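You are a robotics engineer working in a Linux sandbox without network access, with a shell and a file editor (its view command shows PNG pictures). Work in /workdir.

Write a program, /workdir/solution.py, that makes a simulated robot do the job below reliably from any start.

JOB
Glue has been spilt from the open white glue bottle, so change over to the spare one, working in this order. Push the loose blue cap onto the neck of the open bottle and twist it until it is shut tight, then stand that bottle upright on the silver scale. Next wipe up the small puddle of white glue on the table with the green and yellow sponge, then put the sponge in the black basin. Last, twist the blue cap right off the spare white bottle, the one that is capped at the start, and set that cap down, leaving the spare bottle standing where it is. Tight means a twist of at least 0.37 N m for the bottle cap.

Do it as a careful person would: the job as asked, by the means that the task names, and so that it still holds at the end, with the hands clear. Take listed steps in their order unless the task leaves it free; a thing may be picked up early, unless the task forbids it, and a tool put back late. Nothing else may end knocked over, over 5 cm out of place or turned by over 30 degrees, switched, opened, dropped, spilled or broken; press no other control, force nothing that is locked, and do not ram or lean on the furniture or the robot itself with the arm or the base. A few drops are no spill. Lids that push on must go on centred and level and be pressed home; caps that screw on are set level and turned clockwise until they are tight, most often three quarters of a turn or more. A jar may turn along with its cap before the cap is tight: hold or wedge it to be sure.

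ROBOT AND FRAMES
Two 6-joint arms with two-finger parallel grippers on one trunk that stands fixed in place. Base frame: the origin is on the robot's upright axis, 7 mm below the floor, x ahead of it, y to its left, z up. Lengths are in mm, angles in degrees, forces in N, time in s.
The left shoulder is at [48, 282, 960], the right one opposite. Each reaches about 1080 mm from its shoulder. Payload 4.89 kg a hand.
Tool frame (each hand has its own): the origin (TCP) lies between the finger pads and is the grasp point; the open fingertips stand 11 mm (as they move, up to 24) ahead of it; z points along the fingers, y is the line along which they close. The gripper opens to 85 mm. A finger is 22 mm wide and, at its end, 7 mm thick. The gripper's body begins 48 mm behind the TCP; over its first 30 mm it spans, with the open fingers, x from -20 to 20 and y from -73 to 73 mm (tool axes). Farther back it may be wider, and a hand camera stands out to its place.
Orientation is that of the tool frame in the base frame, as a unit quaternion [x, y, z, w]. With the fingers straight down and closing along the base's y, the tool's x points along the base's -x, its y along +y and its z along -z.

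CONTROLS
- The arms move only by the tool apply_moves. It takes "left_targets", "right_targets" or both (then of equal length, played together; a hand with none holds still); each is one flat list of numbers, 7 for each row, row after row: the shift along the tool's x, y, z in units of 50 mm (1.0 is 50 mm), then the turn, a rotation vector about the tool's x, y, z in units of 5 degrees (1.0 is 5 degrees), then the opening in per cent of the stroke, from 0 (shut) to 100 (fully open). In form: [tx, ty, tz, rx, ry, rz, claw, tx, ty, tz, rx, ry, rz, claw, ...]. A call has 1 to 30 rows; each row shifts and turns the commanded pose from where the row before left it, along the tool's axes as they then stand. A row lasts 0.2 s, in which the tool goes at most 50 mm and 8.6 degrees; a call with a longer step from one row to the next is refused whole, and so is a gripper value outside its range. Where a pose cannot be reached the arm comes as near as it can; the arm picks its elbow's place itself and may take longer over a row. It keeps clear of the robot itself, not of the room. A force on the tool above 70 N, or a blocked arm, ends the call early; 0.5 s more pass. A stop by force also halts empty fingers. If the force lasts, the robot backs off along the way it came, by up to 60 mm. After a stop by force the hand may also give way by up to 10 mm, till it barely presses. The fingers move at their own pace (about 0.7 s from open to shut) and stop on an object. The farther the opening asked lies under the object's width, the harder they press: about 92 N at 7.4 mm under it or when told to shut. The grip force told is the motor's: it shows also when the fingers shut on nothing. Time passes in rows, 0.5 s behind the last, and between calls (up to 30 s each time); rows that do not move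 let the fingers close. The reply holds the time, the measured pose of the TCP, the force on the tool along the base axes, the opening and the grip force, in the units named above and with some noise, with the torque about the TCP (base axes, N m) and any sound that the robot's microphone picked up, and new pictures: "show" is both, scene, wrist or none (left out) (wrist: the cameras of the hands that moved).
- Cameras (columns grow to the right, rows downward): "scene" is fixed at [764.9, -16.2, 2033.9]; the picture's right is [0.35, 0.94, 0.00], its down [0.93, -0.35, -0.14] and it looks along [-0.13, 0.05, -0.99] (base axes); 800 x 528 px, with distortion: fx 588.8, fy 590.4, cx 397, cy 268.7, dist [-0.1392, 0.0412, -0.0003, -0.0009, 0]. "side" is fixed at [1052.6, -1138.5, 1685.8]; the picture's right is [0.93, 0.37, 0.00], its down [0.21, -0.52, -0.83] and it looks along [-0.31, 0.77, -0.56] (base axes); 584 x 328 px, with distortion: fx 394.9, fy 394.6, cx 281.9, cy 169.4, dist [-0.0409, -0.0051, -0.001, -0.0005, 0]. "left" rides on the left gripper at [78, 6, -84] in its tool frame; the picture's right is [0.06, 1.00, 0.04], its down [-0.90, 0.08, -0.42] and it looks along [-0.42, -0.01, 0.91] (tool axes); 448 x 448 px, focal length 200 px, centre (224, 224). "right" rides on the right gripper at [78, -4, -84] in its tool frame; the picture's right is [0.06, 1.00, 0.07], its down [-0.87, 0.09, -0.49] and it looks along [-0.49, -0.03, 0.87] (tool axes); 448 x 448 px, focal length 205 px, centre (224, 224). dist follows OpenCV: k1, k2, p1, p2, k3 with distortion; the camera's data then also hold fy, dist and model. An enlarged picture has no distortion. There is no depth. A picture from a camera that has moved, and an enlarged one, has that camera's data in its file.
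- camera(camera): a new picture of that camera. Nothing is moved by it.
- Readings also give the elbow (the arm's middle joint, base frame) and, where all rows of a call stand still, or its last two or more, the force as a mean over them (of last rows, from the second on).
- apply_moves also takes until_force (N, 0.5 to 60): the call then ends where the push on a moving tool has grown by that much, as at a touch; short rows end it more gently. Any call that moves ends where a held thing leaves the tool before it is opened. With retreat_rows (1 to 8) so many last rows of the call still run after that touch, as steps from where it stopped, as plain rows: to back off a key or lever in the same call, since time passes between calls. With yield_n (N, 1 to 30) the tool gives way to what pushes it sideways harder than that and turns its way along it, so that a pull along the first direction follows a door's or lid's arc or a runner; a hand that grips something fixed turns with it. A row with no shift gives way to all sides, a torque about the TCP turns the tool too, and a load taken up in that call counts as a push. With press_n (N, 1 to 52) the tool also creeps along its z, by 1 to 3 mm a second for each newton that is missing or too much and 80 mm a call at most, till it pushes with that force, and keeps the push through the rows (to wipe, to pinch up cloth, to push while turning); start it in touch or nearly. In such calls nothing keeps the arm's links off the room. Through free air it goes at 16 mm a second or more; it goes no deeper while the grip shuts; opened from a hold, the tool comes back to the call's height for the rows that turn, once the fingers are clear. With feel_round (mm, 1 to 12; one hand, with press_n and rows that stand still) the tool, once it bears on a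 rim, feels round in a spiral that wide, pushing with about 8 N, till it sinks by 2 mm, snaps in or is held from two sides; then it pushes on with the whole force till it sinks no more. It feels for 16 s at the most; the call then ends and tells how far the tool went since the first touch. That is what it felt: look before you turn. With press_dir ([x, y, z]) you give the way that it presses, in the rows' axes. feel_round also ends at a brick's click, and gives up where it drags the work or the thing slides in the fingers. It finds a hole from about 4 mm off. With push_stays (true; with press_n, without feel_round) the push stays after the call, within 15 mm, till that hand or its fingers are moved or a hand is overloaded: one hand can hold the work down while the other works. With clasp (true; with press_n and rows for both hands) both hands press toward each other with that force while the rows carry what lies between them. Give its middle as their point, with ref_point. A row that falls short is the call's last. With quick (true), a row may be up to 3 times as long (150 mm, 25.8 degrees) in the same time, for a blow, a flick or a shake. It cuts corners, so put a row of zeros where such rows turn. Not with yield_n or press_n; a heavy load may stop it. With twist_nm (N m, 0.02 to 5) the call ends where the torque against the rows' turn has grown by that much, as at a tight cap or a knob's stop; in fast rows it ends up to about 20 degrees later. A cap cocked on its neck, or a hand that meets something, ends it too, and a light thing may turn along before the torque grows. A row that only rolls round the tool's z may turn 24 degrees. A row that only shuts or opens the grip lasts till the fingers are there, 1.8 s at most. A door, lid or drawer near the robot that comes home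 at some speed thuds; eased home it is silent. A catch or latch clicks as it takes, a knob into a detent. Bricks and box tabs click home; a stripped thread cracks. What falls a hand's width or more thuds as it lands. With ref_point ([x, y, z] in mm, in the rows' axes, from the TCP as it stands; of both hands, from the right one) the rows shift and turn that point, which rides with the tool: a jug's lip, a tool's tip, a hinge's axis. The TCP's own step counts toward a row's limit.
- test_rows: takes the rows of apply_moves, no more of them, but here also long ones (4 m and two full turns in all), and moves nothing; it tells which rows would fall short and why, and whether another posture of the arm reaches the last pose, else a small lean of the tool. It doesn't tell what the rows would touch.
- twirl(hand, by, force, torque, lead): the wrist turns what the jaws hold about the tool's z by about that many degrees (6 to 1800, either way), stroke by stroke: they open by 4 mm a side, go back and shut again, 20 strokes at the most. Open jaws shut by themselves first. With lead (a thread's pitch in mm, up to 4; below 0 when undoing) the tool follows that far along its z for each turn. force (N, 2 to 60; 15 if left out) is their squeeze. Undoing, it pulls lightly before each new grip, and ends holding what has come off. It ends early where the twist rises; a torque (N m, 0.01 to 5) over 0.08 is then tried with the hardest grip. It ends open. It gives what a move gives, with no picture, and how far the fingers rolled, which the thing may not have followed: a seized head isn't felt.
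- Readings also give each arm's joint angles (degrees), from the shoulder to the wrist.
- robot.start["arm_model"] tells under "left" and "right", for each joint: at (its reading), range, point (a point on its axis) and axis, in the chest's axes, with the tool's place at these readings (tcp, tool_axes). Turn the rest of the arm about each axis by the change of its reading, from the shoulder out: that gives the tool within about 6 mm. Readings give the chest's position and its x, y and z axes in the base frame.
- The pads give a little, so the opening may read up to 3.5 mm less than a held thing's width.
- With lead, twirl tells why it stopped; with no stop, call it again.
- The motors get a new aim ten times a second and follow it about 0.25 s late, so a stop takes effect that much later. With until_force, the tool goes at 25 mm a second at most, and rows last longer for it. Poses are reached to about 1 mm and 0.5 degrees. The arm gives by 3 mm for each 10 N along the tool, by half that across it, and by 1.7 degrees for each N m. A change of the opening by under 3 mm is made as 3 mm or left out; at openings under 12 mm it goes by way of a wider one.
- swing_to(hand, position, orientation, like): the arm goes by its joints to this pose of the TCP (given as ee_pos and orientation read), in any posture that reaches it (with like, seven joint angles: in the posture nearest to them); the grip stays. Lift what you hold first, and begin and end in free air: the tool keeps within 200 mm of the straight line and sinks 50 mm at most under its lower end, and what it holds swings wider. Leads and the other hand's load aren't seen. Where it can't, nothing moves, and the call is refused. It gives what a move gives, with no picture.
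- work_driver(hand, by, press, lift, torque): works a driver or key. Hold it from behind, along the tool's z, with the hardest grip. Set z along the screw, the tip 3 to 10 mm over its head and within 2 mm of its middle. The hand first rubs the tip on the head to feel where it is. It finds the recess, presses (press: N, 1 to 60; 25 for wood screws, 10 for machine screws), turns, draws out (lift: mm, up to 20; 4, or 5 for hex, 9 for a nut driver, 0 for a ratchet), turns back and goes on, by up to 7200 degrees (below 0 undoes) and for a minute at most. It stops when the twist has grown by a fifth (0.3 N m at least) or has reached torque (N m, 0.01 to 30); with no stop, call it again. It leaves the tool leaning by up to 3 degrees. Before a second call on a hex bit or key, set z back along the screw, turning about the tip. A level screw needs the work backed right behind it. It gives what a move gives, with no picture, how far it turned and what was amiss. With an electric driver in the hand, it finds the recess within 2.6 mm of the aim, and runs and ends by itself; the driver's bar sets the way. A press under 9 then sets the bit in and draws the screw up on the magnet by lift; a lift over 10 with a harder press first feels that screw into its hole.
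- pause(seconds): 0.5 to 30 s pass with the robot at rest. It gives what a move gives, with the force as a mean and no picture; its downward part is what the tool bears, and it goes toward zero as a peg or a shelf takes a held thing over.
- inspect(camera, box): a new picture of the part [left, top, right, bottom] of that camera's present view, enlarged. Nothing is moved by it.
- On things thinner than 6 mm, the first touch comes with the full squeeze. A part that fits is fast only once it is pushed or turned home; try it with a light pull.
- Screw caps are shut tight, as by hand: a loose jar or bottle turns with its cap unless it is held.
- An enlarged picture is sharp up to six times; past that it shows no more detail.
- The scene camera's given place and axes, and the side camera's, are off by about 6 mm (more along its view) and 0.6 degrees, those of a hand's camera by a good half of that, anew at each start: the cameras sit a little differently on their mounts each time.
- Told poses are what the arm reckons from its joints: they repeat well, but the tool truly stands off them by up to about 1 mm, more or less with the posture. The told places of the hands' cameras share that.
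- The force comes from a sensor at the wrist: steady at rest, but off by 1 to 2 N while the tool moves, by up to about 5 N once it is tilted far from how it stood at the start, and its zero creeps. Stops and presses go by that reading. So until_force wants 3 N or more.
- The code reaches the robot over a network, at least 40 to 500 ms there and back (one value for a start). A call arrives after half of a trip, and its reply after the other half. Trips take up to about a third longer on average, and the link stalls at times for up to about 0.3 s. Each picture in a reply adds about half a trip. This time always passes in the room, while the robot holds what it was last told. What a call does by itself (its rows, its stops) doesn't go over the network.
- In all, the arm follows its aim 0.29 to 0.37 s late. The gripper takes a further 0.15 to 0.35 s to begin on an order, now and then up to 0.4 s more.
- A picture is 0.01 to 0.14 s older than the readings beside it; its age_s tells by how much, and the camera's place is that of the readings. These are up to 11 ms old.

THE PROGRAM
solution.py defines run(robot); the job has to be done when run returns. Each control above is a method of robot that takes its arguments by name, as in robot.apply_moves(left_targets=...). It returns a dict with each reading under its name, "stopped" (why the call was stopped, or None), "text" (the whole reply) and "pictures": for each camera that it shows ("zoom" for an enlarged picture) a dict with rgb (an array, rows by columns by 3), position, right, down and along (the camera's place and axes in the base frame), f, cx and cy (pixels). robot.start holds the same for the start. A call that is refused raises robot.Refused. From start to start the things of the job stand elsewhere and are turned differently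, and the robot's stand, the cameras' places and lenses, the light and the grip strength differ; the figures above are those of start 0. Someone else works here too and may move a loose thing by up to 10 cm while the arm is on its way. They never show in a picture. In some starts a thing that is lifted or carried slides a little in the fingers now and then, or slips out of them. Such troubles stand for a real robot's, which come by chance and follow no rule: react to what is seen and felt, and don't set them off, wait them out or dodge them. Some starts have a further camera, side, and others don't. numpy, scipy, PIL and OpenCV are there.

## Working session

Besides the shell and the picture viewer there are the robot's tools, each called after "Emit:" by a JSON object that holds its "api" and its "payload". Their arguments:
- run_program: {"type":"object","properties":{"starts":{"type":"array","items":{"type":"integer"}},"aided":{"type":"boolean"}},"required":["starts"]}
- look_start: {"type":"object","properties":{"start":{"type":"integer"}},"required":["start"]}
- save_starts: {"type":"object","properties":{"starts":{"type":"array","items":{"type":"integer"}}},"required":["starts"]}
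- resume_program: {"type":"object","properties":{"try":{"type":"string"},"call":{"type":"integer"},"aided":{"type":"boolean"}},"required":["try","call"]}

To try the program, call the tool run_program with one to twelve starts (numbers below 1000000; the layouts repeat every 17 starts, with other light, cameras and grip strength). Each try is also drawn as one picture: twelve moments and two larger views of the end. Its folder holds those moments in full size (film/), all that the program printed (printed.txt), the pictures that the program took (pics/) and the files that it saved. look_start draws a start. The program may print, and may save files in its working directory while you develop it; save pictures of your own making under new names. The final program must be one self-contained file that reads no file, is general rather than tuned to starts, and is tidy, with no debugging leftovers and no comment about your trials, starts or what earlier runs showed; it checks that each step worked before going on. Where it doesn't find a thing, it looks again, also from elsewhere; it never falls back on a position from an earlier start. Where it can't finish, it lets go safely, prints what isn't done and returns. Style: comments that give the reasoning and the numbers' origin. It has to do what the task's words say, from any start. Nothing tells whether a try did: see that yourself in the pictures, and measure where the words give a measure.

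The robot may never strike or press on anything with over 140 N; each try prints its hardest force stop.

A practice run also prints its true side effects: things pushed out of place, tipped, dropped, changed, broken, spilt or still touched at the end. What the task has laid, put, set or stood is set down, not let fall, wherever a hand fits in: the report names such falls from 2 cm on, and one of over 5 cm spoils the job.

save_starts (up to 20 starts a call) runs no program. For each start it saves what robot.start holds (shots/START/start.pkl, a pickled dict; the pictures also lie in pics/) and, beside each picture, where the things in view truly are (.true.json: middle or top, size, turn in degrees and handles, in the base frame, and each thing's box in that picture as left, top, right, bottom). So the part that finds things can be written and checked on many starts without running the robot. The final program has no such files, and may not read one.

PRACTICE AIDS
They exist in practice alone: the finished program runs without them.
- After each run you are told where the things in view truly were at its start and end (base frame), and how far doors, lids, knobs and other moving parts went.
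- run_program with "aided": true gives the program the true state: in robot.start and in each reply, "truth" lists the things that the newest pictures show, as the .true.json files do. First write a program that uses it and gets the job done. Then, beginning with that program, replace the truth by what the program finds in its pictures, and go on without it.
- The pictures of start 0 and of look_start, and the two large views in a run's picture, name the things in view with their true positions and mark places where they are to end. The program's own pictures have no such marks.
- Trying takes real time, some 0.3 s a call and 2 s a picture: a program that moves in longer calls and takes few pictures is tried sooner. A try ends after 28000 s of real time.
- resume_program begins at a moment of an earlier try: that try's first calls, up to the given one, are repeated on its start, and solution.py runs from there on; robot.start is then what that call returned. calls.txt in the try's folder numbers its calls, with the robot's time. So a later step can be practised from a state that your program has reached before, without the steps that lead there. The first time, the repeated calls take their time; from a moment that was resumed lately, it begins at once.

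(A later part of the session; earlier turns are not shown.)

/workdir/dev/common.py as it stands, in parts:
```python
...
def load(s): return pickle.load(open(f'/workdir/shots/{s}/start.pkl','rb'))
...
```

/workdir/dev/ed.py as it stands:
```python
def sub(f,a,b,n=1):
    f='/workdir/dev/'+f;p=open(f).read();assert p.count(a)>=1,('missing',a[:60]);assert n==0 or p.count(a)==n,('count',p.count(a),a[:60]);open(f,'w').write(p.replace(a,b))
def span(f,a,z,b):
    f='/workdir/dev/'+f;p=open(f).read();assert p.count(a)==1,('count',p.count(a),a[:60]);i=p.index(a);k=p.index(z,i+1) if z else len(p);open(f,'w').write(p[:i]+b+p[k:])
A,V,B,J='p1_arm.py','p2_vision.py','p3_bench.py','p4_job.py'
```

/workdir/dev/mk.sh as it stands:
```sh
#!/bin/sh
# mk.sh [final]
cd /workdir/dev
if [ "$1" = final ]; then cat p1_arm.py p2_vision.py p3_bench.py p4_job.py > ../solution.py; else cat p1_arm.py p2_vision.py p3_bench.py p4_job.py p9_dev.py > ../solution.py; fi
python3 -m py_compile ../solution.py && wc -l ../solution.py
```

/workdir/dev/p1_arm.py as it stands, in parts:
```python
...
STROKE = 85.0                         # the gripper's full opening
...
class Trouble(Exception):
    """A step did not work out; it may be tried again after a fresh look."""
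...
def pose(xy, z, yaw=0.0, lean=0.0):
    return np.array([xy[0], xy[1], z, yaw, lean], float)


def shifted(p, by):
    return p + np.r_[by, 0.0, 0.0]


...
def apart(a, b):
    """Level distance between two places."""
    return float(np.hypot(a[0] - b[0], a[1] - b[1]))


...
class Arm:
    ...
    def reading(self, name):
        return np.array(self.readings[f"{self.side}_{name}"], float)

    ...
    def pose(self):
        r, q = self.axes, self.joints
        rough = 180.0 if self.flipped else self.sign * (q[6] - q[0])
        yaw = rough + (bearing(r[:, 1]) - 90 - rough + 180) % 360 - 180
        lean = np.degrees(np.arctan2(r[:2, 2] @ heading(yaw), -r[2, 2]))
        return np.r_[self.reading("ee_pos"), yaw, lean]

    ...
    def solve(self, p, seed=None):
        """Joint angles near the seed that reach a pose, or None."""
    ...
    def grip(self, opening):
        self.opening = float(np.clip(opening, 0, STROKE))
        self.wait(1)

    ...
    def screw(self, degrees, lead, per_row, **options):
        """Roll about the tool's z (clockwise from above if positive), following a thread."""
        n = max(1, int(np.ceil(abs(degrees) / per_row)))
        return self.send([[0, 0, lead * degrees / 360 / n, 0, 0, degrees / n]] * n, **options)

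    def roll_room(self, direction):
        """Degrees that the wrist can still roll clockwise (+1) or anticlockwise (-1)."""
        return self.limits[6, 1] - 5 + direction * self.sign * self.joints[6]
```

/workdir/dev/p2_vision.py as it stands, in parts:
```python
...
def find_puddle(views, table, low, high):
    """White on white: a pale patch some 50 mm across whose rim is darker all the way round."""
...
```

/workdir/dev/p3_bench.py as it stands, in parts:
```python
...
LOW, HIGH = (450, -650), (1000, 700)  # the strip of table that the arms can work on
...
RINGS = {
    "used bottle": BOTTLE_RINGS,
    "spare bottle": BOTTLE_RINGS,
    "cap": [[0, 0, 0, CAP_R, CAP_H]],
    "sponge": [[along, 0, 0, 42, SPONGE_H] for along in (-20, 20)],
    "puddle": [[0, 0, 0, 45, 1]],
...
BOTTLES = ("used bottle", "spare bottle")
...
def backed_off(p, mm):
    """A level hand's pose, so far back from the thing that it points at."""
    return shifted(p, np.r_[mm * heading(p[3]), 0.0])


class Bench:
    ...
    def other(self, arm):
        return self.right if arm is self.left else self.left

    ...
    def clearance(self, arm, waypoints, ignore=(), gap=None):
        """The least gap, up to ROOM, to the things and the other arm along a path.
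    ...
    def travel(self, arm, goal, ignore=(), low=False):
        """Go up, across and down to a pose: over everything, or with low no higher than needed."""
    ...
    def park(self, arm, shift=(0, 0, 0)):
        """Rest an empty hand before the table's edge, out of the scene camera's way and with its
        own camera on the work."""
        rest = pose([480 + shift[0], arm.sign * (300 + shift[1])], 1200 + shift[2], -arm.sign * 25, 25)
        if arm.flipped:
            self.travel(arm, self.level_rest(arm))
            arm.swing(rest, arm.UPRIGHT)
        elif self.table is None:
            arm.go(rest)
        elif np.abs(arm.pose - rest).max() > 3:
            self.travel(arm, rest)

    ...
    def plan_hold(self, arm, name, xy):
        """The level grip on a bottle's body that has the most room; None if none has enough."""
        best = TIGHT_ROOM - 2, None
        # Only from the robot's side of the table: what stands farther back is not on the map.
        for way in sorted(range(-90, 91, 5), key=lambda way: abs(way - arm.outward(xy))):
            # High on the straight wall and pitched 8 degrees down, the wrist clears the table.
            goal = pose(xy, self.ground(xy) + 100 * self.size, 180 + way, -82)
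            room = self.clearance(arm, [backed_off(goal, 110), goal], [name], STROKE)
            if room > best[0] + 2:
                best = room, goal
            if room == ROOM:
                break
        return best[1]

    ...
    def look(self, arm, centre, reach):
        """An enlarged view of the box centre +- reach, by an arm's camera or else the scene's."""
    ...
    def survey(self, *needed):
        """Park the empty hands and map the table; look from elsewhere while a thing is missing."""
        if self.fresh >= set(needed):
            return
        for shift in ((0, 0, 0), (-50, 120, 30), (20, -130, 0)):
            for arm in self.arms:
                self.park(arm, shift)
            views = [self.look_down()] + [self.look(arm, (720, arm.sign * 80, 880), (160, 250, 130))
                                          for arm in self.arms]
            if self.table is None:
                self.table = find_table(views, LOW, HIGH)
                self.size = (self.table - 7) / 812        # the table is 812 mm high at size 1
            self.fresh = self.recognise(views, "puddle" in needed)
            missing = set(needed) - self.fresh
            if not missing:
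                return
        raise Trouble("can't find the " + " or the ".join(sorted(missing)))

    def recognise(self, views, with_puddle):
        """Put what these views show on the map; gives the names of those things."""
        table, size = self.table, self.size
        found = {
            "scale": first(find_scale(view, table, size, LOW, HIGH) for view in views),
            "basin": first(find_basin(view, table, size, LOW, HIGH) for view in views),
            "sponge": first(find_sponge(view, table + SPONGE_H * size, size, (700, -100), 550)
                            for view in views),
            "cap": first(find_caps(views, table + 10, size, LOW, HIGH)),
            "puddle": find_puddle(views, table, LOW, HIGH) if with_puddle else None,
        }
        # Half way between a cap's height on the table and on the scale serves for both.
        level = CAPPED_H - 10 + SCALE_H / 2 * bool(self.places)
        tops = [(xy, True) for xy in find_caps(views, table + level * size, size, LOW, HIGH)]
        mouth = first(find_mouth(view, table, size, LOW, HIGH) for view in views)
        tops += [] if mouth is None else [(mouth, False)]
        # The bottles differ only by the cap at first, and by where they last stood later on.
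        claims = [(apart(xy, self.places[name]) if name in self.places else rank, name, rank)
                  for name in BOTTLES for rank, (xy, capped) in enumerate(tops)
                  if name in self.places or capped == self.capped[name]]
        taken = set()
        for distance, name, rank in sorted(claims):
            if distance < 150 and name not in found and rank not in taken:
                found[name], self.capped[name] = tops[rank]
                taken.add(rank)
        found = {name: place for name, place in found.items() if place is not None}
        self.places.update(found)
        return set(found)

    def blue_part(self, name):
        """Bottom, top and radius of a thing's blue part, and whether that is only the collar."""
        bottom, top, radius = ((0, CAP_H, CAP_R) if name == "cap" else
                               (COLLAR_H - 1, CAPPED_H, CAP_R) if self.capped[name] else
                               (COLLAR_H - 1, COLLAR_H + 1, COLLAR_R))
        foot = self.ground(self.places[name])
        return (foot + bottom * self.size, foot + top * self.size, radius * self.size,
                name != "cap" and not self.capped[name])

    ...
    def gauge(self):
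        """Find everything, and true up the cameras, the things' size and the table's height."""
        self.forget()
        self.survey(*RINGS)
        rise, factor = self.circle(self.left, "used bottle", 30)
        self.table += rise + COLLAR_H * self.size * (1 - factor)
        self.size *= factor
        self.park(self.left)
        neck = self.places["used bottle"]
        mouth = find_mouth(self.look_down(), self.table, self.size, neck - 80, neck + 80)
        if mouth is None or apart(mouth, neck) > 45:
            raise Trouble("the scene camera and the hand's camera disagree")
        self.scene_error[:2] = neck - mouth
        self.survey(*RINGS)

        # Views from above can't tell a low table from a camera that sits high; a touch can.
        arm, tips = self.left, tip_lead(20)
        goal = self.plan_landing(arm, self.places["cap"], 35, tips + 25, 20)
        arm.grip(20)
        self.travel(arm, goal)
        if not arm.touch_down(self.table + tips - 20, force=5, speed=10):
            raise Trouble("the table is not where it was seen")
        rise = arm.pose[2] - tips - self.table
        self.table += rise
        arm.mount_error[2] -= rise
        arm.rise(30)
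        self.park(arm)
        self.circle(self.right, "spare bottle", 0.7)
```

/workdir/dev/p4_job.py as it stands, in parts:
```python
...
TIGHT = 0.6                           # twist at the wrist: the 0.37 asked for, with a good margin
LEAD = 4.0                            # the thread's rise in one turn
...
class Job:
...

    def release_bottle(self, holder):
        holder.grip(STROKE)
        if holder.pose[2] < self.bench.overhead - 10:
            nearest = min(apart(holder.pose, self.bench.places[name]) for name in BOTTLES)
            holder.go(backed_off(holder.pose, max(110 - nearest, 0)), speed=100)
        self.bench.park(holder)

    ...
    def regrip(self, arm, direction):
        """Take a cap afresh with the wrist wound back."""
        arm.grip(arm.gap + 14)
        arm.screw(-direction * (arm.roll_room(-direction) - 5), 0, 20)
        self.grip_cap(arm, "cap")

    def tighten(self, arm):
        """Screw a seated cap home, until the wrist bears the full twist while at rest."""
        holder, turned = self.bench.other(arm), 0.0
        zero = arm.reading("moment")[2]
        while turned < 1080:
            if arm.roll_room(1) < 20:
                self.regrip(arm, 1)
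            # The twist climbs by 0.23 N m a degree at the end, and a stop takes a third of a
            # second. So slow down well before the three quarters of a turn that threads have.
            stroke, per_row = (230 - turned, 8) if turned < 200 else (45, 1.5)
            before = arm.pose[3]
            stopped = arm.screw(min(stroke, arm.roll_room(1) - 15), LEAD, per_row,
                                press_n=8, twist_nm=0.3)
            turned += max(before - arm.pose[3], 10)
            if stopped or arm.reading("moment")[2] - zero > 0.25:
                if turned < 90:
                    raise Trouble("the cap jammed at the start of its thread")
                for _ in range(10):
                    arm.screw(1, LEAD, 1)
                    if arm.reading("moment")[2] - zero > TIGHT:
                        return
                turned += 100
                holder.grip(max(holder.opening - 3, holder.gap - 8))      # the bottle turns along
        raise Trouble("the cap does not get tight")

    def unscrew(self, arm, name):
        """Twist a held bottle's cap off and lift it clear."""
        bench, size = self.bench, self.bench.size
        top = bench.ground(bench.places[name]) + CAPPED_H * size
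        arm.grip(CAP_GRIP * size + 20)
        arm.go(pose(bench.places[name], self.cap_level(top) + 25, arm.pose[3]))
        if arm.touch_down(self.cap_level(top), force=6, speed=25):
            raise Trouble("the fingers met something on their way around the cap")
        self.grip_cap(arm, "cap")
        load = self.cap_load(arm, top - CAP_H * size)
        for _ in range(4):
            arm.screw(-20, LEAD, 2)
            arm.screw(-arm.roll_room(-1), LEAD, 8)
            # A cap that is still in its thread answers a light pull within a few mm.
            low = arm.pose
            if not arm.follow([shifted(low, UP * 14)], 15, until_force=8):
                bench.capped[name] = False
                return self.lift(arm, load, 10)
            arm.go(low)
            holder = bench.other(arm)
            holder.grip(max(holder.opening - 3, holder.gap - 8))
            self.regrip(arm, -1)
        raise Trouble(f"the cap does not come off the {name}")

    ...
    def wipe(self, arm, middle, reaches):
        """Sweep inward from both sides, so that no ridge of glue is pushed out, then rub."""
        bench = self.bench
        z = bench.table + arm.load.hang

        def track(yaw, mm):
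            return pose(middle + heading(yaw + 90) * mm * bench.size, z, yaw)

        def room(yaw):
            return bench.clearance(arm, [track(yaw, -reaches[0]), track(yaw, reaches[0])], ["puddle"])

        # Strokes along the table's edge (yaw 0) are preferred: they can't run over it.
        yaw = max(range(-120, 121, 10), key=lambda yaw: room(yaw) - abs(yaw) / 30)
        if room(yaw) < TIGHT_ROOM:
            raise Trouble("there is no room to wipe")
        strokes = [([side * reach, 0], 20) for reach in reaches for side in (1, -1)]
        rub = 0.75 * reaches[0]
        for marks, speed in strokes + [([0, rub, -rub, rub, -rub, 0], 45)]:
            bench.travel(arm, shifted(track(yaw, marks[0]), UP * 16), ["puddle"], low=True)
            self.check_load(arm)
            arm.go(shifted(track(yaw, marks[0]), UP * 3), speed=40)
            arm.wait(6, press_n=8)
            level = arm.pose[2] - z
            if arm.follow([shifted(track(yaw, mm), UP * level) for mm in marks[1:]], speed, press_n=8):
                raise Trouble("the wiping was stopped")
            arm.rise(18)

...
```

View /tmp/a.png

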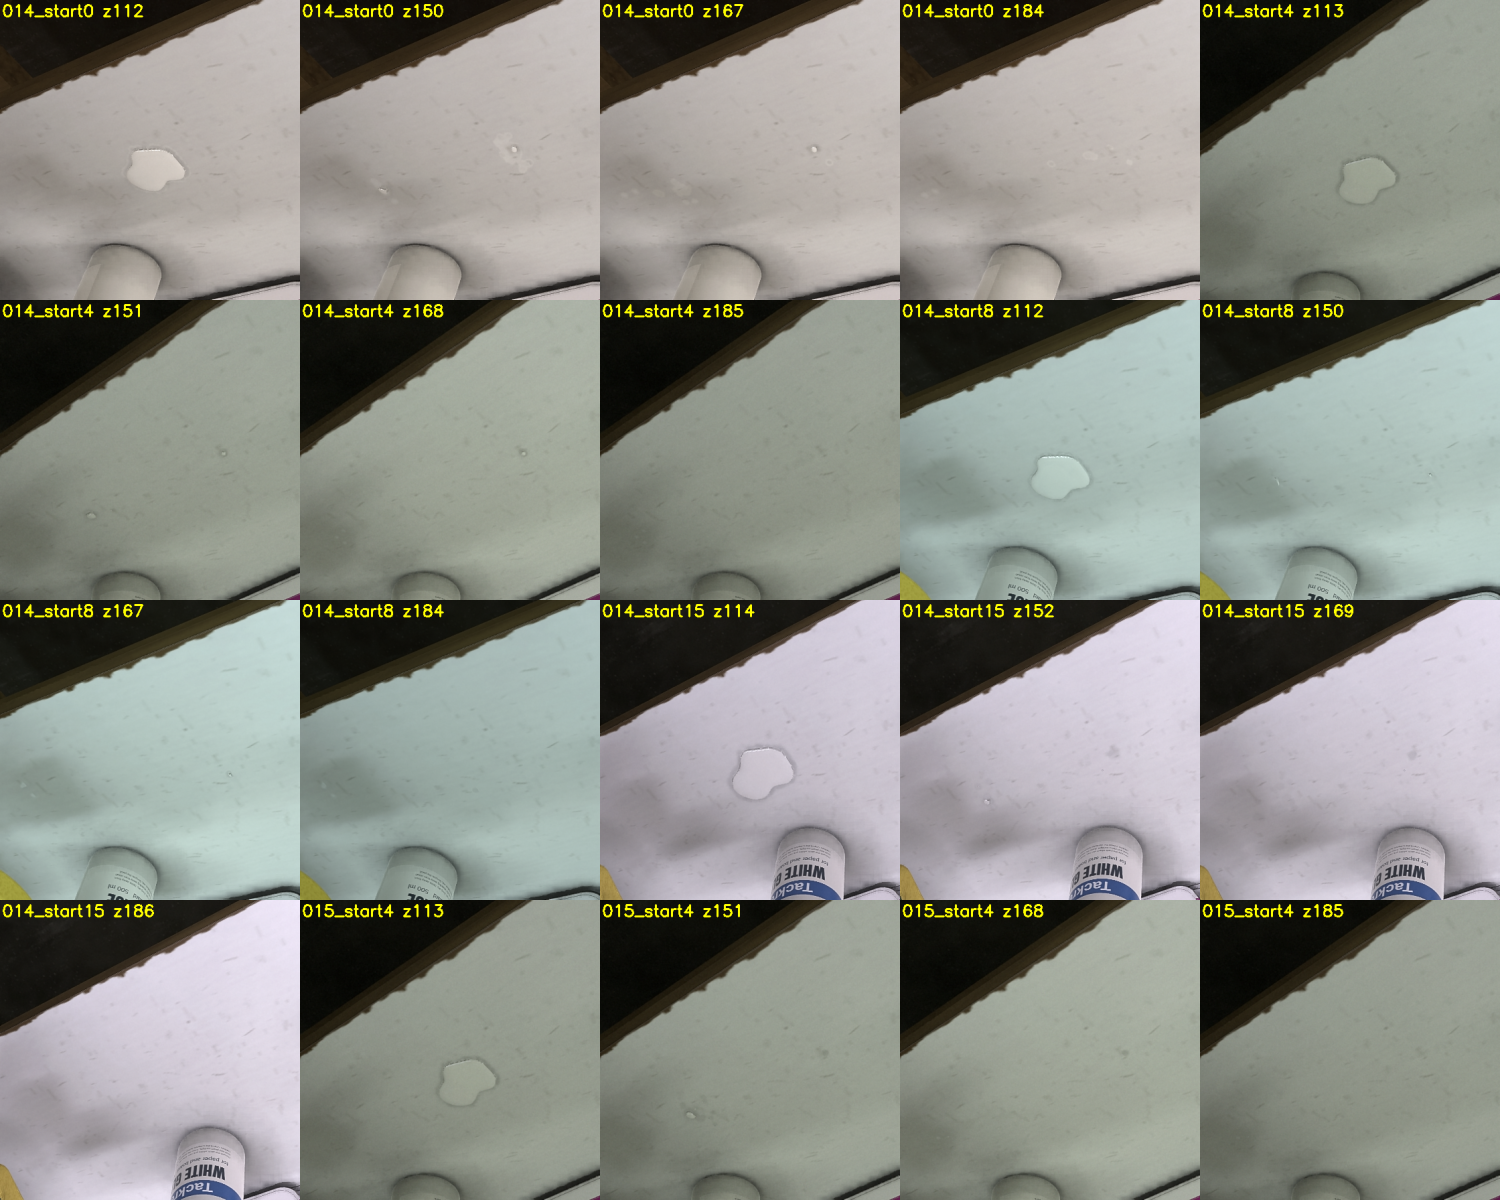

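```bash
cd /workdir/dev && python3 - <<'E'
from ed import *
sub(B,'''        rest = pose([480 + shift[0], arm.sign * (300 + shift[1])], 1200 + shift[2], -arm.sign * 25, 25)
''','''        x, y, z = np.add((490, 300, 1230), shift)
        rest = pose([x, arm.sign * y], z, -arm.sign * 20, 33)
''')
sub(B,"(720, arm.sign * 80, 880), (160, 250, 130)","(720, arm.sign * 180, 880), (140, 370, 130)")
sub(B,'''self.recognise(views, "puddle" in needed)
''','''self.recognise(views)
            if "puddle" in needed:
                self.spot_puddle()
''')
sub(B,"def recognise(self, views, with_puddle):","def recognise(self, views):")
sub(B,'''            "puddle": find_puddle(views, table, LOW, HIGH) if with_puddle else None,
''','')
sub(B,'''        tops += [] if mouth is None else [(mouth, False)]
''','''        if mouth is not None and all(apart(mouth, xy) > 40 for xy, _ in tops):
            tops.append((mouth, False))
''')
sub(B,'''    def blue_part(self''','''    def spot_puddle(self):
        """The puddle's thin rim needs closer views: of the table's middle, then of its sides."""
        for y in (50, -250, 350):
            views = [self.look(arm, (690, y, self.table), (130, 200, 0)) for arm in [None] + self.arms]
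            place = find_puddle(views, self.table, (LOW[0], y - 260), (HIGH[0], y + 260))
            if place is not None:
                self.places["puddle"] = place
                return self.fresh.add("puddle")

    def blue_part(self''')
sub(B,'''        self.survey(*RINGS)
        rise''','''        self.survey(*BOTTLES)
        rise''')
sub(B,'''            room = self.clearance(arm, [backed_off(goal, 110), goal], [name], STROKE)
''','''            q = arm.solve(goal, arm.FLIPPED)
            if q is None or q[5] < -138:          # folded further, the wrist meets the other hand
                continue
            room = self.clearance(arm, [backed_off(goal, 110), goal], [name], STROKE)
''')
span(J,'''        strokes = [([side''','''            bench.travel(arm, shifted(track''','''        def inward(reaches):
            return [([side * reach, 0], 20) for reach in reaches for side in (1, -1)]

        # Rubbing leaves a last bead at either end, which two more sweeps take in.
        rub = 0.75 * reaches[0]
        for marks, speed in inward(reaches) + [([0, rub, -rub, rub, -rub, 0], 45)] + inward([widest]):
''')
sub(J,'''        z = bench.table + arm.load.hang

''','''        z, widest = bench.table + arm.load.hang, 0.75 * reaches[0] + 30

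''')
sub(J,"[track(yaw, -reaches[0]), track(yaw, reaches[0])]","[track(yaw, -widest), track(yaw, widest)]")
sub(J,'''            raise Trouble("there is no room to wipe")
''','''            raise Trouble("there is no room to wipe")

''')
span(J,'''        while turned < 1080:''','''    def unscrew''','''        for _ in range(20):
            # The twist climbs by 0.23 N m a degree at the end, and a stop takes a third of a
            # second. So slow down well before the three quarters of a turn that threads have.
            stroke, per_row = (230 - turned, 8) if turned < 200 else (45, 1.5)
            stroke, before = min(stroke, arm.roll_room(1) - 12), arm.pose[3]
            stopped = arm.screw(stroke, LEAD, per_row, press_n=8, twist_nm=0.3)
            turned += before - arm.pose[3]
            if stopped or arm.reading("moment")[2] - zero > 0.25:
                if turned < 90:
                    raise Trouble("the cap jammed at the start of its thread")
                for _ in range(10):
                    arm.screw(1, LEAD, 1)
                    if arm.reading("moment")[2] - zero > TIGHT:
                        return
                self.hold_harder(holder)
            if arm.roll_room(1) < 25 or (not stopped and before - arm.pose[3] < stroke - 10):
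                self.regrip(arm, 1)
        raise Trouble("the cap does not get tight")

''')
sub(J,'''            holder = bench.other(arm)
            holder.grip(max(holder.opening - 3, holder.gap - 8))
''','''            self.hold_harder(bench.other(arm))
''')
sub(J,'''    def release_bottle(self''','''    def hold_harder(self, holder):
        """For a bottle that turns along with its cap: 3 mm add some 25 N."""
        if holder.reading("finger_force") < 60:
            holder.grip(holder.opening - 3.2)

    def release_bottle(self''')
E
./mk.sh
```

```text
1451 ../solution.py
```

Emit:
{"api": "run_program", "payload": {"starts": [35,36,37,39,40,41,43,44,45,46], "aided": true}}

```text
start 35: the program ran to its end; ended at 210 s after 129 calls; force stops 0; side effects: sponge was laid on the spill, not wiped over it; picture: runs/018_start35/film.png
truly, at the start (base frame, mm): glue bottle middle [740.0, 214.0, 912.0], turned -93.0 degrees; kitchen scale pan top [773.0, 408.0, 835.0], turned -80.0 degrees; sponge middle [693.0, -99.0, 833.0]; black basin top [709.0, -346.0, 819.0], turned -84.0 degrees; glue bottle middle [809.0, -71.0, 912.0], turned -71.0 degrees; bottle cap middle [809.0, -71.0, 1003.0], turned -71.0 degrees; bottle cap middle [636.0, 249.0, 824.0], turned -123.0 degrees; kitchen scale tare button middle [673.0, 329.0, 836.0], slid to -0.0 (shut 0.0, open 2.0)
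truly, at the end (base frame, mm): glue bottle middle [778.0, 408.0, 931.0], turned -92.0 degrees; kitchen scale pan top [773.0, 408.0, 835.0], turned -80.0 degrees; sponge middle [693.0, -99.0, 833.0]; black basin top [709.0, -346.0, 819.0], turned -84.0 degrees; glue bottle middle [809.0, -71.0, 912.0], turned -71.0 degrees; bottle cap middle [809.0, -71.0, 1003.0], turned -71.0 degrees; basin middle [709.0, -346.0, 886.0], turned -84.0 degrees; tuck flap middle [879.0, 21.0, 829.0], turned to 0.0 degrees (shut 0.0, open 90.0); tuck flap middle [876.0, 25.0, 828.0], turned to 0.0 degrees (shut 0.0, open 90.0); bottle cap middle [778.0, 408.0, 1022.0], turned 93.0 degrees; lid panel middle [940.0, 26.0, 828.0], turned to 0.2 degrees (shut 0.0, open -90.0); lid panel middle [944.0, 24.0, 830.0], turned to 0.1 degrees (shut 0.0, open -90.0); lid panel middle [948.0, 22.0, 827.0], turned to 0.2 degrees (shut 0.0, open -90.0); outer dust flap middle [969.0, -252.0, 827.0], turned to -0.0 degrees (shut 0.0, open 90.0); crumpled tissue middle [654.0, -418.0, 832.0], turned -84.0 degrees; outer dust flap middle [976.0, -255.0, 828.0], turned to -0.0 degrees (shut 0.0, open 90.0)
truly, parts that move: kitchen scale tare button slides from 0 (shut) to 2 (open) mm: -0 at the start, -0 to -0 on the way, -0 at the end; tuck flap turns from 0 (shut) to 90 (open) degrees: 0 at the start, 0 to 0 on the way, 0 at the end; tuck flap turns from 0 (shut) to 90 (open) degrees: 0 at the start, 0 to 0 on the way, 0 at the end; tuck flap turns from 0 (shut) to 90 (open) degrees: 0 at the start, 0 to 0 on the way, 0 at the end; lid panel turns from 0 (shut) to -90 (open) degrees: 0.2 at the start, 0.2 to 0.2 on the way, 0.2 at the end; outer dust flap turns from 0 (shut) to 90 (open) degrees: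 0 at the start, 0 to 0 on the way, 0 at the end; lid panel turns from 0 (shut) to -90 (open) degrees: 0.1 at the start, 0.1 to 0.1 on the way, 0.1 at the end; lid panel turns from 0 (shut) to -90 (open) degrees: 0.2 at the start, 0.2 to 0.2 on the way, 0.2 at the end
Done: find the things
Done: cap the open bottle
Done: stand it on the scale
Trying to wipe up the glue: there is no room to grip the sponge
Trying to wipe up the glue: there is no room to grip the sponge
Trying to wipe up the glue: there is no room to grip the sponge
Trying to wipe up the glue: there is no room to grip the sponge
Trying to wipe up the glue: there is no room to grip the sponge
Not done: wipe up the glue; put the sponge in the basin; take the spare bottle's cap off and set it down
t 210.1 calls 129 cpu 10

start 36: the program ran to its end; ended at 422 s after 210 calls; force stops 0; side effects: none; picture: runs/018_start36/film.png
truly, at the start (base frame, mm): glue bottle middle [690.0, 164.0, 801.0], turned 87.0 degrees; kitchen scale pan top [740.0, 312.0, 735.0], turned -101.0 degrees; sponge middle [578.0, -70.0, 733.0]; black basin top [642.0, -331.0, 721.0], turned -94.0 degrees; glue bottle middle [709.0, -101.0, 801.0], turned 80.0 degrees; bottle cap middle [709.0, -101.0, 880.0], turned 80.0 degrees; bottle cap middle [611.0, 209.0, 725.0], turned -95.0 degrees; kitchen scale tare button middle [635.0, 279.0, 735.0], slid to -0.0 (shut 0.0, open 2.0); basin middle [642.0, -331.0, 778.0], turned -94.0 degrees; kitchen scale middle [724.0, 315.0, 726.0], turned -101.0 degrees; crumpled tissue middle [584.0, -385.0, 732.0], turned -94.0 degrees
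truly, at the end (base frame, mm): glue bottle middle [743.0, 311.0, 818.0], turned 83.0 degrees; kitchen scale pan top [740.0, 312.0, 734.0], turned -100.0 degrees; sponge middle [661.0, -324.0, 736.0]; black basin top [642.0, -331.0, 721.0], turned -94.0 degrees; glue bottle middle [710.0, -100.0, 801.0], turned 81.0 degrees; bottle cap middle [743.0, 311.0, 897.0], turned -141.0 degrees
truly, parts that move: kitchen scale tare button slides from 0 (shut) to 2 (open) mm: -0 at the start, -0 to -0 on the way, -0 at the end; outer dust flap turns from 0 (shut) to 90 (open) degrees: 0 at the start, 0 to 0 on the way, 0 at the end; tuck flap turns from 0 (shut) to 90 (open) degrees: 0 at the start, 0 to 0 on the way, 0 at the end; tuck flap turns from 0 (shut) to 90 (open) degrees: 0 at the start, 0 to 0 on the way, 0 at the end; tuck flap turns from 0 (shut) to 90 (open) degrees: 0.3 at the start, 0.3 to 0.3 on the way, 0.3 at the end; lid panel turns from 0 (shut) to -90 (open) degrees: 0.2 at the start, 0.2 to 0.2 on the way, 0.2 at the end; outer side panel turns from 180 (shut) to 90 (open) degrees: 180 at the start, 180 to 180.1 on the way, 180.1 at the end; lid panel turns from 0 (shut) to -90 (open) degrees: 0.1 at the start, 0.1 to 0.1 on the way, 0.1 at the end
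Done: find the things
Done: cap the open bottle
Done: stand it on the scale
Done: wipe up the glue
Done: put the sponge in the basin
Done: take the spare bottle's cap off and set it down
t 421.1 calls 210 cpu 10

start 37: the program ran to its end; ended at 391 s after 210 calls; force stops 0; side effects: none; picture: runs/018_start37/film.png
truly, at the start (base frame, mm): glue bottle middle [699.0, 129.0, 803.0], turned -131.0 degrees; kitchen scale pan top [695.0, 283.0, 736.0], turned -89.0 degrees; sponge middle [708.0, -15.0, 735.0]; black basin top [606.0, -379.0, 723.0], turned -93.0 degrees; glue bottle middle [660.0, -154.0, 803.0], turned 88.0 degrees; bottle cap middle [660.0, -154.0, 882.0], turned 88.0 degrees; outer bottom flap middle [727.0, 515.0, 816.0], turned to 0.0 degrees (shut 0.0, open 90.0); kitchen scale middle [678.0, 282.0, 728.0], turned -89.0 degrees; outer side panel middle [668.0, 534.0, 816.0], turned to 180.0 degrees (shut 180.0, open 90.0); kitchen scale tare button middle [599.0, 228.0, 737.0], slid to -0.0 (shut 0.0, open 2.0); outer dust flap middle [602.0, 551.0, 816.0], turned to 0.0 degrees (shut 0.0, open 90.0); bottle cap middle [604.0, 151.0, 727.0], turned -51.0 degrees; back bottom flap middle [754.0, 580.0, 815.0], turned to -0.1 degrees (shut 0.0, open 90.0); basin middle [606.0, -379.0, 780.0], turned -93.0 degrees; back bottom flap middle [756.0, 582.0, 813.0], turned to -0.0 degrees (shut 0.0, open 90.0); outer dust flap middle [825.0, 241.0, 721.0], turned to 0.0 degrees (shut 0.0, open 90.0)
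truly, at the end (base frame, mm): glue bottle middle [695.0, 282.0, 820.0], turned -131.0 degrees; kitchen scale pan top [695.0, 283.0, 736.0], turned -89.0 degrees; sponge middle [625.0, -374.0, 738.0]; black basin top [606.0, -379.0, 723.0], turned -93.0 degrees; glue bottle middle [660.0, -154.0, 803.0], turned 88.0 degrees; bottle cap middle [695.0, 282.0, 899.0], turned -112.0 degrees
truly, parts that move: outer bottom flap turns from 0 (shut) to 90 (open) degrees: 0 at the start, 0 to 0 on the way, 0 at the end; outer side panel turns from 180 (shut) to 90 (open) degrees: 180 at the start, 180 to 180 on the way, 180 at the end; kitchen scale tare button slides from 0 (shut) to 2 (open) mm: -0 at the start, -0 to -0 on the way, -0 at the end; outer dust flap turns from 0 (shut) to 90 (open) degrees: 0 at the start, 0 to 0 on the way, 0 at the end; back bottom flap turns from 0 (shut) to 90 (open) degrees: -0.1 at the start, -0.1 to -0.1 on the way, -0.1 at the end; back bottom flap turns from 0 (shut) to 90 (open) degrees: -0 at the start, -0 to -0 on the way, -0 at the end; outer dust flap turns from 0 (shut) to 90 (open) degrees: 0 at the start, 0 to 0 on the way, 0 at the end; outer dust flap turns from 0 (shut) to 90 (open) degrees: 0 at the start, 0 to 0 on the way, -0 at the end
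Done: find the things
Done: cap the open bottle
Done: stand it on the scale
Done: wipe up the glue
Done: put the sponge in the basin
Done: take the spare bottle's cap off and set it down
t 390.6 calls 210 cpu 10

start 39: the program ran to its end; ended at 467 s after 237 calls; force stops 0; side effects: none; picture: runs/018_start39/film.png
truly, at the start (base frame, mm): glue bottle middle [717.0, 201.0, 896.0], turned 154.0 degrees; kitchen scale pan top [715.0, 375.0, 821.0], turned -81.0 degrees; sponge middle [662.0, -88.0, 819.0]; black basin top [711.0, -373.0, 805.0], turned -75.0 degrees; glue bottle middle [798.0, -134.0, 896.0], turned 169.0 degrees; kitchen scale tare button middle [614.0, 301.0, 822.0], slid to -0.0 (shut 0.0, open 2.0); bottle cap middle [798.0, -134.0, 986.0], turned 169.0 degrees; bottle cap middle [621.0, 217.0, 810.0], turned -40.0 degrees
truly, at the end (base frame, mm): glue bottle middle [710.0, 379.0, 916.0], turned 152.0 degrees; kitchen scale pan top [715.0, 375.0, 821.0], turned -81.0 degrees; sponge middle [718.0, -357.0, 823.0]; black basin top [711.0, -373.0, 805.0], turned -75.0 degrees; glue bottle middle [798.0, -134.0, 896.0], turned 169.0 degrees; bottle cap middle [710.0, 379.0, 1006.0], turned -95.0 degrees; kitchen scale tare button middle [614.0, 301.0, 822.0], slid to -0.0 (shut 0.0, open 2.0); basin middle [711.0, -373.0, 870.0], turned -75.0 degrees
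truly, parts that move: kitchen scale tare button slides from 0 (shut) to 2 (open) mm: -0 at the start, -0 to -0 on the way, -0 at the end; tuck flap turns from 0 (shut) to 90 (open) degrees: -0.8 at the start, -0.8 to -0.8 on the way, -0.8 at the end; lid panel turns from 0 (shut) to -90 (open) degrees: 0.9 at the start, 0.9 to 0.9 on the way, 0.9 at the end; outer dust flap turns from 0 (shut) to 90 (open) degrees: 0 at the start, 0 to 0 on the way, 0 at the end; tuck flap turns from 0 (shut) to 90 (open) degrees: 0 at the start, 0 to 0 on the way, 0 at the end; tuck flap turns from 0 (shut) to 90 (open) degrees: 0 at the start, 0 to 0 on the way, 0 at the end; lid panel turns from 0 (shut) to -90 (open) degrees: 0.9 at the start, 0.9 to 0.9 on the way, 0.9 at the end; lid panel turns from 0 (shut) to -90 (open) degrees: 0.2 at the start, 0.2 to 0.2 on the way, 0.2 at the end
Done: find the things
Done: cap the open bottle
Done: stand it on the scale
Done: wipe up the glue
Done: put the sponge in the basin
Done: take the spare bottle's cap off and set it down
t 465.9 calls 237 cpu 10

start 40: the program ran to its end; ended at 389 s after 210 calls; force stops 0; side effects: none; picture: runs/018_start40/film.png
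truly, at the start (base frame, mm): glue bottle middle [735.0, 92.0, 913.0], turned 108.0 degrees; kitchen scale pan top [681.0, 464.0, 837.0], turned -90.0 degrees; sponge middle [648.0, -42.0, 834.0]; black basin top [686.0, -318.0, 821.0], turned -68.0 degrees; glue bottle middle [755.0, -54.0, 913.0], turned 109.0 degrees; bottle cap middle [755.0, -54.0, 1004.0], turned 109.0 degrees; kitchen scale tare button middle [569.0, 404.0, 837.0], slid to -0.0 (shut 0.0, open 2.0); bottle cap middle [583.0, 269.0, 826.0], turned -133.0 degrees; basin middle [686.0, -318.0, 887.0], turned -68.0 degrees
truly, at the end (base frame, mm): glue bottle middle [681.0, 465.0, 933.0], turned 107.0 degrees; kitchen scale pan top [681.0, 464.0, 837.0], turned -90.0 degrees; sponge middle [698.0, -311.0, 839.0]; black basin top [686.0, -318.0, 821.0], turned -68.0 degrees; glue bottle middle [756.0, -54.0, 913.0], turned 110.0 degrees; bottle cap middle [681.0, 465.0, 1024.0], turned 117.0 degrees; basin middle [686.0, -318.0, 887.0], turned -68.0 degrees; kitchen scale tare button middle [569.0, 404.0, 838.0], slid to -0.0 (shut 0.0, open 2.0); crumpled tissue middle [653.0, -403.0, 834.0], turned -68.0 degrees
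truly, parts that move: kitchen scale tare button slides from 0 (shut) to 2 (open) mm: -0 at the start, -0 to -0 on the way, -0 at the end; tuck flap turns from 0 (shut) to 90 (open) degrees: 0 at the start, 0 to 0 on the way, 0 at the end; tuck flap turns from 0 (shut) to 90 (open) degrees: 0 at the start, 0 to 0 on the way, 0 at the end; lid panel turns from 0 (shut) to -90 (open) degrees: 0.2 at the start, 0.2 to 0.2 on the way, 0.2 at the end; lid panel turns from 0 (shut) to -90 (open) degrees: 0.1 at the start, 0.1 to 0.1 on the way, 0.1 at the end; lid panel turns from 0 (shut) to -90 (open) degrees: 0.2 at the start, 0.2 to 0.2 on the way, 0.2 at the end; tuck flap turns from 0 (shut) to 90 (open) degrees: -0.2 at the start, -0.5 to -0.2 on the way, -0.5 at the end; front panel turns from 180 (shut) to 0 (open) degrees: 180.1 at the start, 180.1 to 180.1 on the way, 180.1 at the end
Done: find the things
Done: cap the open bottle
Done: stand it on the scale
Done: wipe up the glue
Done: put the sponge in the basin
Done: take the spare bottle's cap off and set it down
t 388.2 calls 210 cpu 10

start 41: the program ran to its end; ended at 468 s after 246 calls; force stops 0; side effects: none; picture: runs/018_start41/film.png
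truly, at the start (base frame, mm): glue bottle middle [773.0, 96.0, 880.0], turned 163.0 degrees; kitchen scale pan top [762.0, 306.0, 807.0], turned -78.0 degrees; sponge middle [753.0, -60.0, 805.0]; black basin top [624.0, -442.0, 792.0], turned -85.0 degrees; glue bottle middle [658.0, -137.0, 880.0], turned 148.0 degrees; bottle cap middle [658.0, -137.0, 968.0], turned 148.0 degrees; kitchen scale tare button middle [668.0, 229.0, 808.0], slid to -0.0 (shut 0.0, open 2.0); bottle cap middle [649.0, 141.0, 796.0], turned -125.0 degrees; basin middle [624.0, -442.0, 856.0], turned -85.0 degrees; kitchen scale middle [744.0, 302.0, 798.0], turned -78.0 degrees
truly, at the end (base frame, mm): glue bottle middle [761.0, 306.0, 899.0], turned 161.0 degrees; kitchen scale pan top [762.0, 306.0, 807.0], turned -78.0 degrees; sponge middle [641.0, -431.0, 809.0]; black basin top [624.0, -442.0, 792.0], turned -85.0 degrees; glue bottle middle [659.0, -136.0, 880.0], turned 149.0 degrees; bottle cap middle [761.0, 306.0, 987.0], turned -172.0 degrees; basin middle [624.0, -442.0, 856.0], turned -85.0 degrees
truly, parts that move: kitchen scale tare button slides from 0 (shut) to 2 (open) mm: -0 at the start, -0 to -0 on the way, -0 at the end; tuck flap turns from 0 (shut) to 90 (open) degrees: -0.7 at the start, -0.7 to -0.7 on the way, -0.7 at the end; lid panel turns from 0 (shut) to -90 (open) degrees: 0.8 at the start, 0.8 to 0.8 on the way, 0.8 at the end; tuck flap turns from 0 (shut) to 90 (open) degrees: 0 at the start, 0 to 0 on the way, 0 at the end; tuck flap turns from 0 (shut) to 90 (open) degrees: 0 at the start, 0 to 0 on the way, 0 at the end; outer dust flap turns from 0 (shut) to 90 (open) degrees: 0 at the start, 0 to 0 on the way, -0 at the end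; lid panel turns from 0 (shut) to -90 (open) degrees: 0.2 at the start, 0.2 to 0.2 on the way, 0.2 at the end; lid panel turns from 0 (shut) to -90 (open) degrees: 0.1 at the start, 0.1 to 0.1 on the way, 0.1 at the end
Done: find the things
Trying to cap the open bottle: the cap slipped out of the fingers
Done: cap the open bottle
Done: stand it on the scale
Done: wipe up the glue
Done: put the sponge in the basin
Done: take the spare bottle's cap off and set it down
t 466.8 calls 246 cpu 11

start 43: the program ran to its end; ended at 431 s after 208 calls; force stops 0; side effects: none; picture: runs/018_start43/film.png
truly, at the start (base frame, mm): glue bottle middle [760.0, 207.0, 904.0], turned -69.0 degrees; kitchen scale pan top [687.0, 433.0, 828.0], turned -72.0 degrees; sponge middle [543.0, -89.0, 826.0]; black basin top [635.0, -347.0, 812.0], turned -106.0 degrees; glue bottle middle [685.0, -81.0, 904.0], turned 6.0 degrees; kitchen scale tare button middle [600.0, 342.0, 829.0], slid to -0.0 (shut 0.0, open 2.0); bottle cap middle [685.0, -81.0, 995.0], turned 6.0 degrees; kitchen scale middle [669.0, 427.0, 818.0], turned -72.0 degrees; bottle cap middle [586.0, 241.0, 817.0], turned -120.0 degrees; outer side panel middle [649.0, 688.0, 919.0], turned to 180.1 degrees (shut 180.0, open 90.0); outer dust flap middle [573.0, 703.0, 919.0], turned to 0.0 degrees (shut 0.0, open 90.0); outer bottom flap middle [718.0, 669.0, 919.0], turned to 0.0 degrees (shut 0.0, open 90.0); outer dust flap middle [575.0, 705.0, 917.0], turned to 0.0 degrees (shut 0.0, open 90.0); outer dust flap middle [810.0, 337.0, 811.0], turned to 0.0 degrees (shut 0.0, open 90.0); tuck flap middle [839.0, 531.0, 810.0], turned to 0.0 degrees (shut 0.0, open 90.0); back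 bottom flap middle [745.0, 744.0, 918.0], turned to -0.0 degrees (shut 0.0, open 90.0)
truly, at the end (base frame, mm): glue bottle middle [682.0, 436.0, 924.0], turned -70.0 degrees; kitchen scale pan top [687.0, 433.0, 828.0], turned -72.0 degrees; sponge middle [653.0, -344.0, 830.0]; black basin top [635.0, -347.0, 812.0], turned -106.0 degrees; glue bottle middle [686.0, -81.0, 904.0], turned 6.0 degrees; bottle cap middle [682.0, 436.0, 1014.0], turned 171.0 degrees; basin middle [635.0, -347.0, 879.0], turned -106.0 degrees; kitchen scale tare button middle [600.0, 342.0, 829.0], slid to -0.0 (shut 0.0, open 2.0); crumpled tissue middle [556.0, -393.0, 825.0], turned -106.0 degrees
truly, parts that move: kitchen scale tare button slides from 0 (shut) to 2 (open) mm: -0 at the start, -0 to -0 on the way, -0 at the end; outer side panel turns from 180 (shut) to 90 (open) degrees: 180.1 at the start, 180 to 180.1 on the way, 180 at the end; outer dust flap turns from 0 (shut) to 90 (open) degrees: 0 at the start, 0 to 0 on the way, 0 at the end; outer bottom flap turns from 0 (shut) to 90 (open) degrees: 0 at the start, 0 to 0 on the way, 0 at the end; outer dust flap turns from 0 (shut) to 90 (open) degrees: 0 at the start, 0 to 0 on the way, 0 at the end; outer dust flap turns from 0 (shut) to 90 (open) degrees: 0 at the start, 0 to 0 on the way, 0 at the end; tuck flap turns from 0 (shut) to 90 (open) degrees: 0 at the start, 0 to 0 on the way, 0 at the end; back bottom flap turns from 0 (shut) to 90 (open) degrees: -0 at the start, -0 to -0 on the way, -0 at the end
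Done: find the things
Done: cap the open bottle
Done: stand it on the scale
Done: wipe up the glue
Done: put the sponge in the basin
Done: take the spare bottle's cap off and set it down
t 429.9 calls 208 cpu 10

start 44: the program ran to its end; ended at 470 s after 235 calls; force stops 0; side effects: none; picture: runs/018_start44/film.png
truly, at the start (base frame, mm): glue bottle middle [684.0, 193.0, 801.0], turned 120.0 degrees; kitchen scale pan top [679.0, 363.0, 736.0], turned -97.0 degrees; sponge middle [656.0, -78.0, 733.0]; black basin top [695.0, -314.0, 721.0], turned -78.0 degrees; glue bottle middle [763.0, -58.0, 801.0], turned -98.0 degrees; bottle cap middle [763.0, -57.0, 880.0], turned -98.0 degrees; kitchen scale tare button middle [576.0, 323.0, 736.0], slid to -0.0 (shut 0.0, open 2.0); bottle cap middle [591.0, 216.0, 725.0], turned -139.0 degrees; basin middle [695.0, -314.0, 779.0], turned -78.0 degrees; kitchen scale middle [662.0, 365.0, 727.0], turned -97.0 degrees; tuck flap middle [772.0, 262.0, 719.0], turned to 0.0 degrees (shut 0.0, open 90.0); crumpled tissue middle [653.0, -381.0, 732.0], turned -78.0 degrees; outer side panel middle [620.0, 605.0, 814.0], turned to 180.1 degrees (shut 180.0, open 90.0); outer bottom flap middle [681.0, 595.0, 814.0], turned to 0.0 degrees (shut 0.0, open 90.0); lid panel middle [802.0, 310.0, 719.0], turned to 0.2 degrees (shut 0.0, open -90.0); outer dust flap middle [553.0, 612.0, 814.0], turned to 0.0 degrees (shut 0.0, open 90.0)
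truly, at the end (base frame, mm): glue bottle middle [678.0, 359.0, 819.0], turned 119.0 degrees; kitchen scale pan top [679.0, 363.0, 736.0], turned -97.0 degrees; sponge middle [712.0, -308.0, 737.0]; black basin top [695.0, -314.0, 721.0], turned -78.0 degrees; glue bottle middle [764.0, -58.0, 801.0], turned -98.0 degrees; bottle cap middle [677.0, 359.0, 898.0], turned 165.0 degrees
truly, parts that move: kitchen scale tare button slides from 0 (shut) to 2 (open) mm: -0 at the start, -0 to -0 on the way, -0 at the end; tuck flap turns from 0 (shut) to 90 (open) degrees: 0 at the start, 0 to 0 on the way, -0 at the end; outer side panel turns from 180 (shut) to 90 (open) degrees: 180.1 at the start, 180.1 to 180.1 on the way, 180.1 at the end; outer bottom flap turns from 0 (shut) to 90 (open) degrees: 0 at the start, 0 to 0 on the way, 0 at the end; lid panel turns from 0 (shut) to -90 (open) degrees: 0.2 at the start, 0.2 to 0.2 on the way, 0.2 at the end; outer dust flap turns from 0 (shut) to 90 (open) degrees: 0 at the start, 0 to 0 on the way, -0 at the end; tuck flap turns from 0 (shut) to 90 (open) degrees: 0 at the start, 0 to 0 on the way, 0 at the end; tuck flap turns from 0 (shut) to 90 (open) degrees: 0 at the start, 0 to 0 on the way, 0 at the end
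Done: find the things
Done: cap the open bottle
Done: stand it on the scale
Done: wipe up the glue
Done: put the sponge in the basin
Done: take the spare bottle's cap off and set it down
t 468.3 calls 235 cpu 10

start 45: the program ran to its end; ended at 405 s after 212 calls; force stops 0; side effects: none; picture: runs/018_start45/film.png
truly, at the start (base frame, mm): glue bottle middle [725.0, 167.0, 892.0], turned -2.0 degrees; kitchen scale pan top [748.0, 419.0, 818.0], turned -78.0 degrees; sponge middle [638.0, -100.0, 816.0]; black basin top [681.0, -368.0, 803.0], turned -92.0 degrees; glue bottle middle [769.0, -75.0, 892.0], turned 72.0 degrees; bottle cap middle [769.0, -75.0, 981.0], turned 72.0 degrees; bottle cap middle [626.0, 228.0, 807.0], turned -128.0 degrees; kitchen scale tare button middle [652.0, 340.0, 819.0], slid to -0.0 (shut 0.0, open 2.0)
truly, at the end (base frame, mm): glue bottle middle [742.0, 419.0, 911.0], turned -4.0 degrees; kitchen scale pan top [748.0, 419.0, 818.0], turned -78.0 degrees; sponge middle [700.0, -370.0, 820.0]; black basin top [681.0, -368.0, 803.0], turned -92.0 degrees; glue bottle middle [769.0, -75.0, 892.0], turned 72.0 degrees; bottle cap middle [742.0, 419.0, 1000.0], turned 100.0 degrees; basin middle [681.0, -368.0, 867.0], turned -92.0 degrees; kitchen scale tare button middle [652.0, 340.0, 819.0], slid to -0.0 (shut 0.0, open 2.0)
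truly, parts that move: kitchen scale tare button slides from 0 (shut) to 2 (open) mm: -0 at the start, -0 to -0 on the way, -0 at the end; tuck flap turns from 0 (shut) to 90 (open) degrees: 0 at the start, 0 to 0 on the way, 0 at the end; tuck flap turns from 0 (shut) to 90 (open) degrees: 0 at the start, 0 to 0 on the way, 0 at the end; outer dust flap turns from 0 (shut) to 90 (open) degrees: 0 at the start, 0 to 0 on the way, -0 at the end; tuck flap turns from 0 (shut) to 90 (open) degrees: 0 at the start, 0 to 0 on the way, 0 at the end; lid panel turns from 0 (shut) to -90 (open) degrees: 0.2 at the start, 0.2 to 0.2 on the way, 0.2 at the end; lid panel turns from 0 (shut) to -90 (open) degrees: 0.1 at the start, 0.1 to 0.1 on the way, 0.1 at the end; lid panel turns from 0 (shut) to -90 (open) degrees: 0 at the start, 0 to 0 on the way, 0 at the end
Done: find the things
Done: cap the open bottle
Done: stand it on the scale
Done: wipe up the glue
Done: put the sponge in the basin
Done: take the spare bottle's cap off and set it down
t 404.5 calls 212 cpu 10

start 46: the program ran to its end; ended at 409 s after 210 calls; force stops 0; side effects: none; picture: runs/018_start46/film.png
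truly, at the start (base frame, mm): glue bottle middle [754.0, 113.0, 863.0], turned 125.0 degrees; kitchen scale pan top [770.0, 340.0, 790.0], turned -91.0 degrees; sponge middle [699.0, -178.0, 789.0]; black basin top [701.0, -429.0, 775.0], turned -107.0 degrees; glue bottle middle [809.0, -153.0, 863.0], turned -82.0 degrees; bottle cap middle [809.0, -153.0, 950.0], turned -82.0 degrees; basin middle [701.0, -429.0, 839.0], turned -107.0 degrees; crumpled tissue middle [625.0, -472.0, 788.0], turned -107.0 degrees; kitchen scale tare button middle [662.0, 286.0, 791.0], slid to -0.0 (shut 0.0, open 2.0); bottle cap middle [654.0, 161.0, 780.0], turned -94.0 degrees; kitchen scale middle [752.0, 340.0, 781.0], turned -91.0 degrees
truly, at the end (base frame, mm): glue bottle middle [769.0, 339.0, 882.0], turned 125.0 degrees; kitchen scale pan top [770.0, 340.0, 790.0], turned -91.0 degrees; sponge middle [722.0, -422.0, 793.0]; black basin top [701.0, -429.0, 775.0], turned -107.0 degrees; glue bottle middle [809.0, -154.0, 863.0], turned -82.0 degrees; bottle cap middle [769.0, 339.0, 969.0], turned 133.0 degrees
truly, parts that move: kitchen scale tare button slides from 0 (shut) to 2 (open) mm: -0 at the start, -0 to -0 on the way, -0 at the end; tuck flap turns from 0 (shut) to 90 (open) degrees: 0 at the start, 0 to 0 on the way, 0 at the end; tuck flap turns from 0 (shut) to 90 (open) degrees: 0 at the start, 0 to 0 on the way, 0 at the end; tuck flap turns from 0 (shut) to 90 (open) degrees: 0 at the start, 0 to 0 on the way, 0 at the end; lid panel turns from 0 (shut) to -90 (open) degrees: 0 at the start, 0 to 0 on the way, 0 at the end; lid panel turns from 0 (shut) to -90 (open) degrees: 0.2 at the start, 0.2 to 0.2 on the way, 0.2 at the end; lid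 panel turns from 0 (shut) to -90 (open) degrees: 0.1 at the start, 0.1 to 0.1 on the way, 0.1 at the end; lid panel turns from 0 (shut) to -90 (open) degrees: 0.1 at the start, 0.1 to 0.1 on the way, 0.1 at the end
Done: find the things
Done: cap the open bottle
Done: stand it on the scale
Done: wipe up the glue
Done: put the sponge in the basin
Done: take the spare bottle's cap off and set it down
t 408.3 calls 210 cpu 10
```

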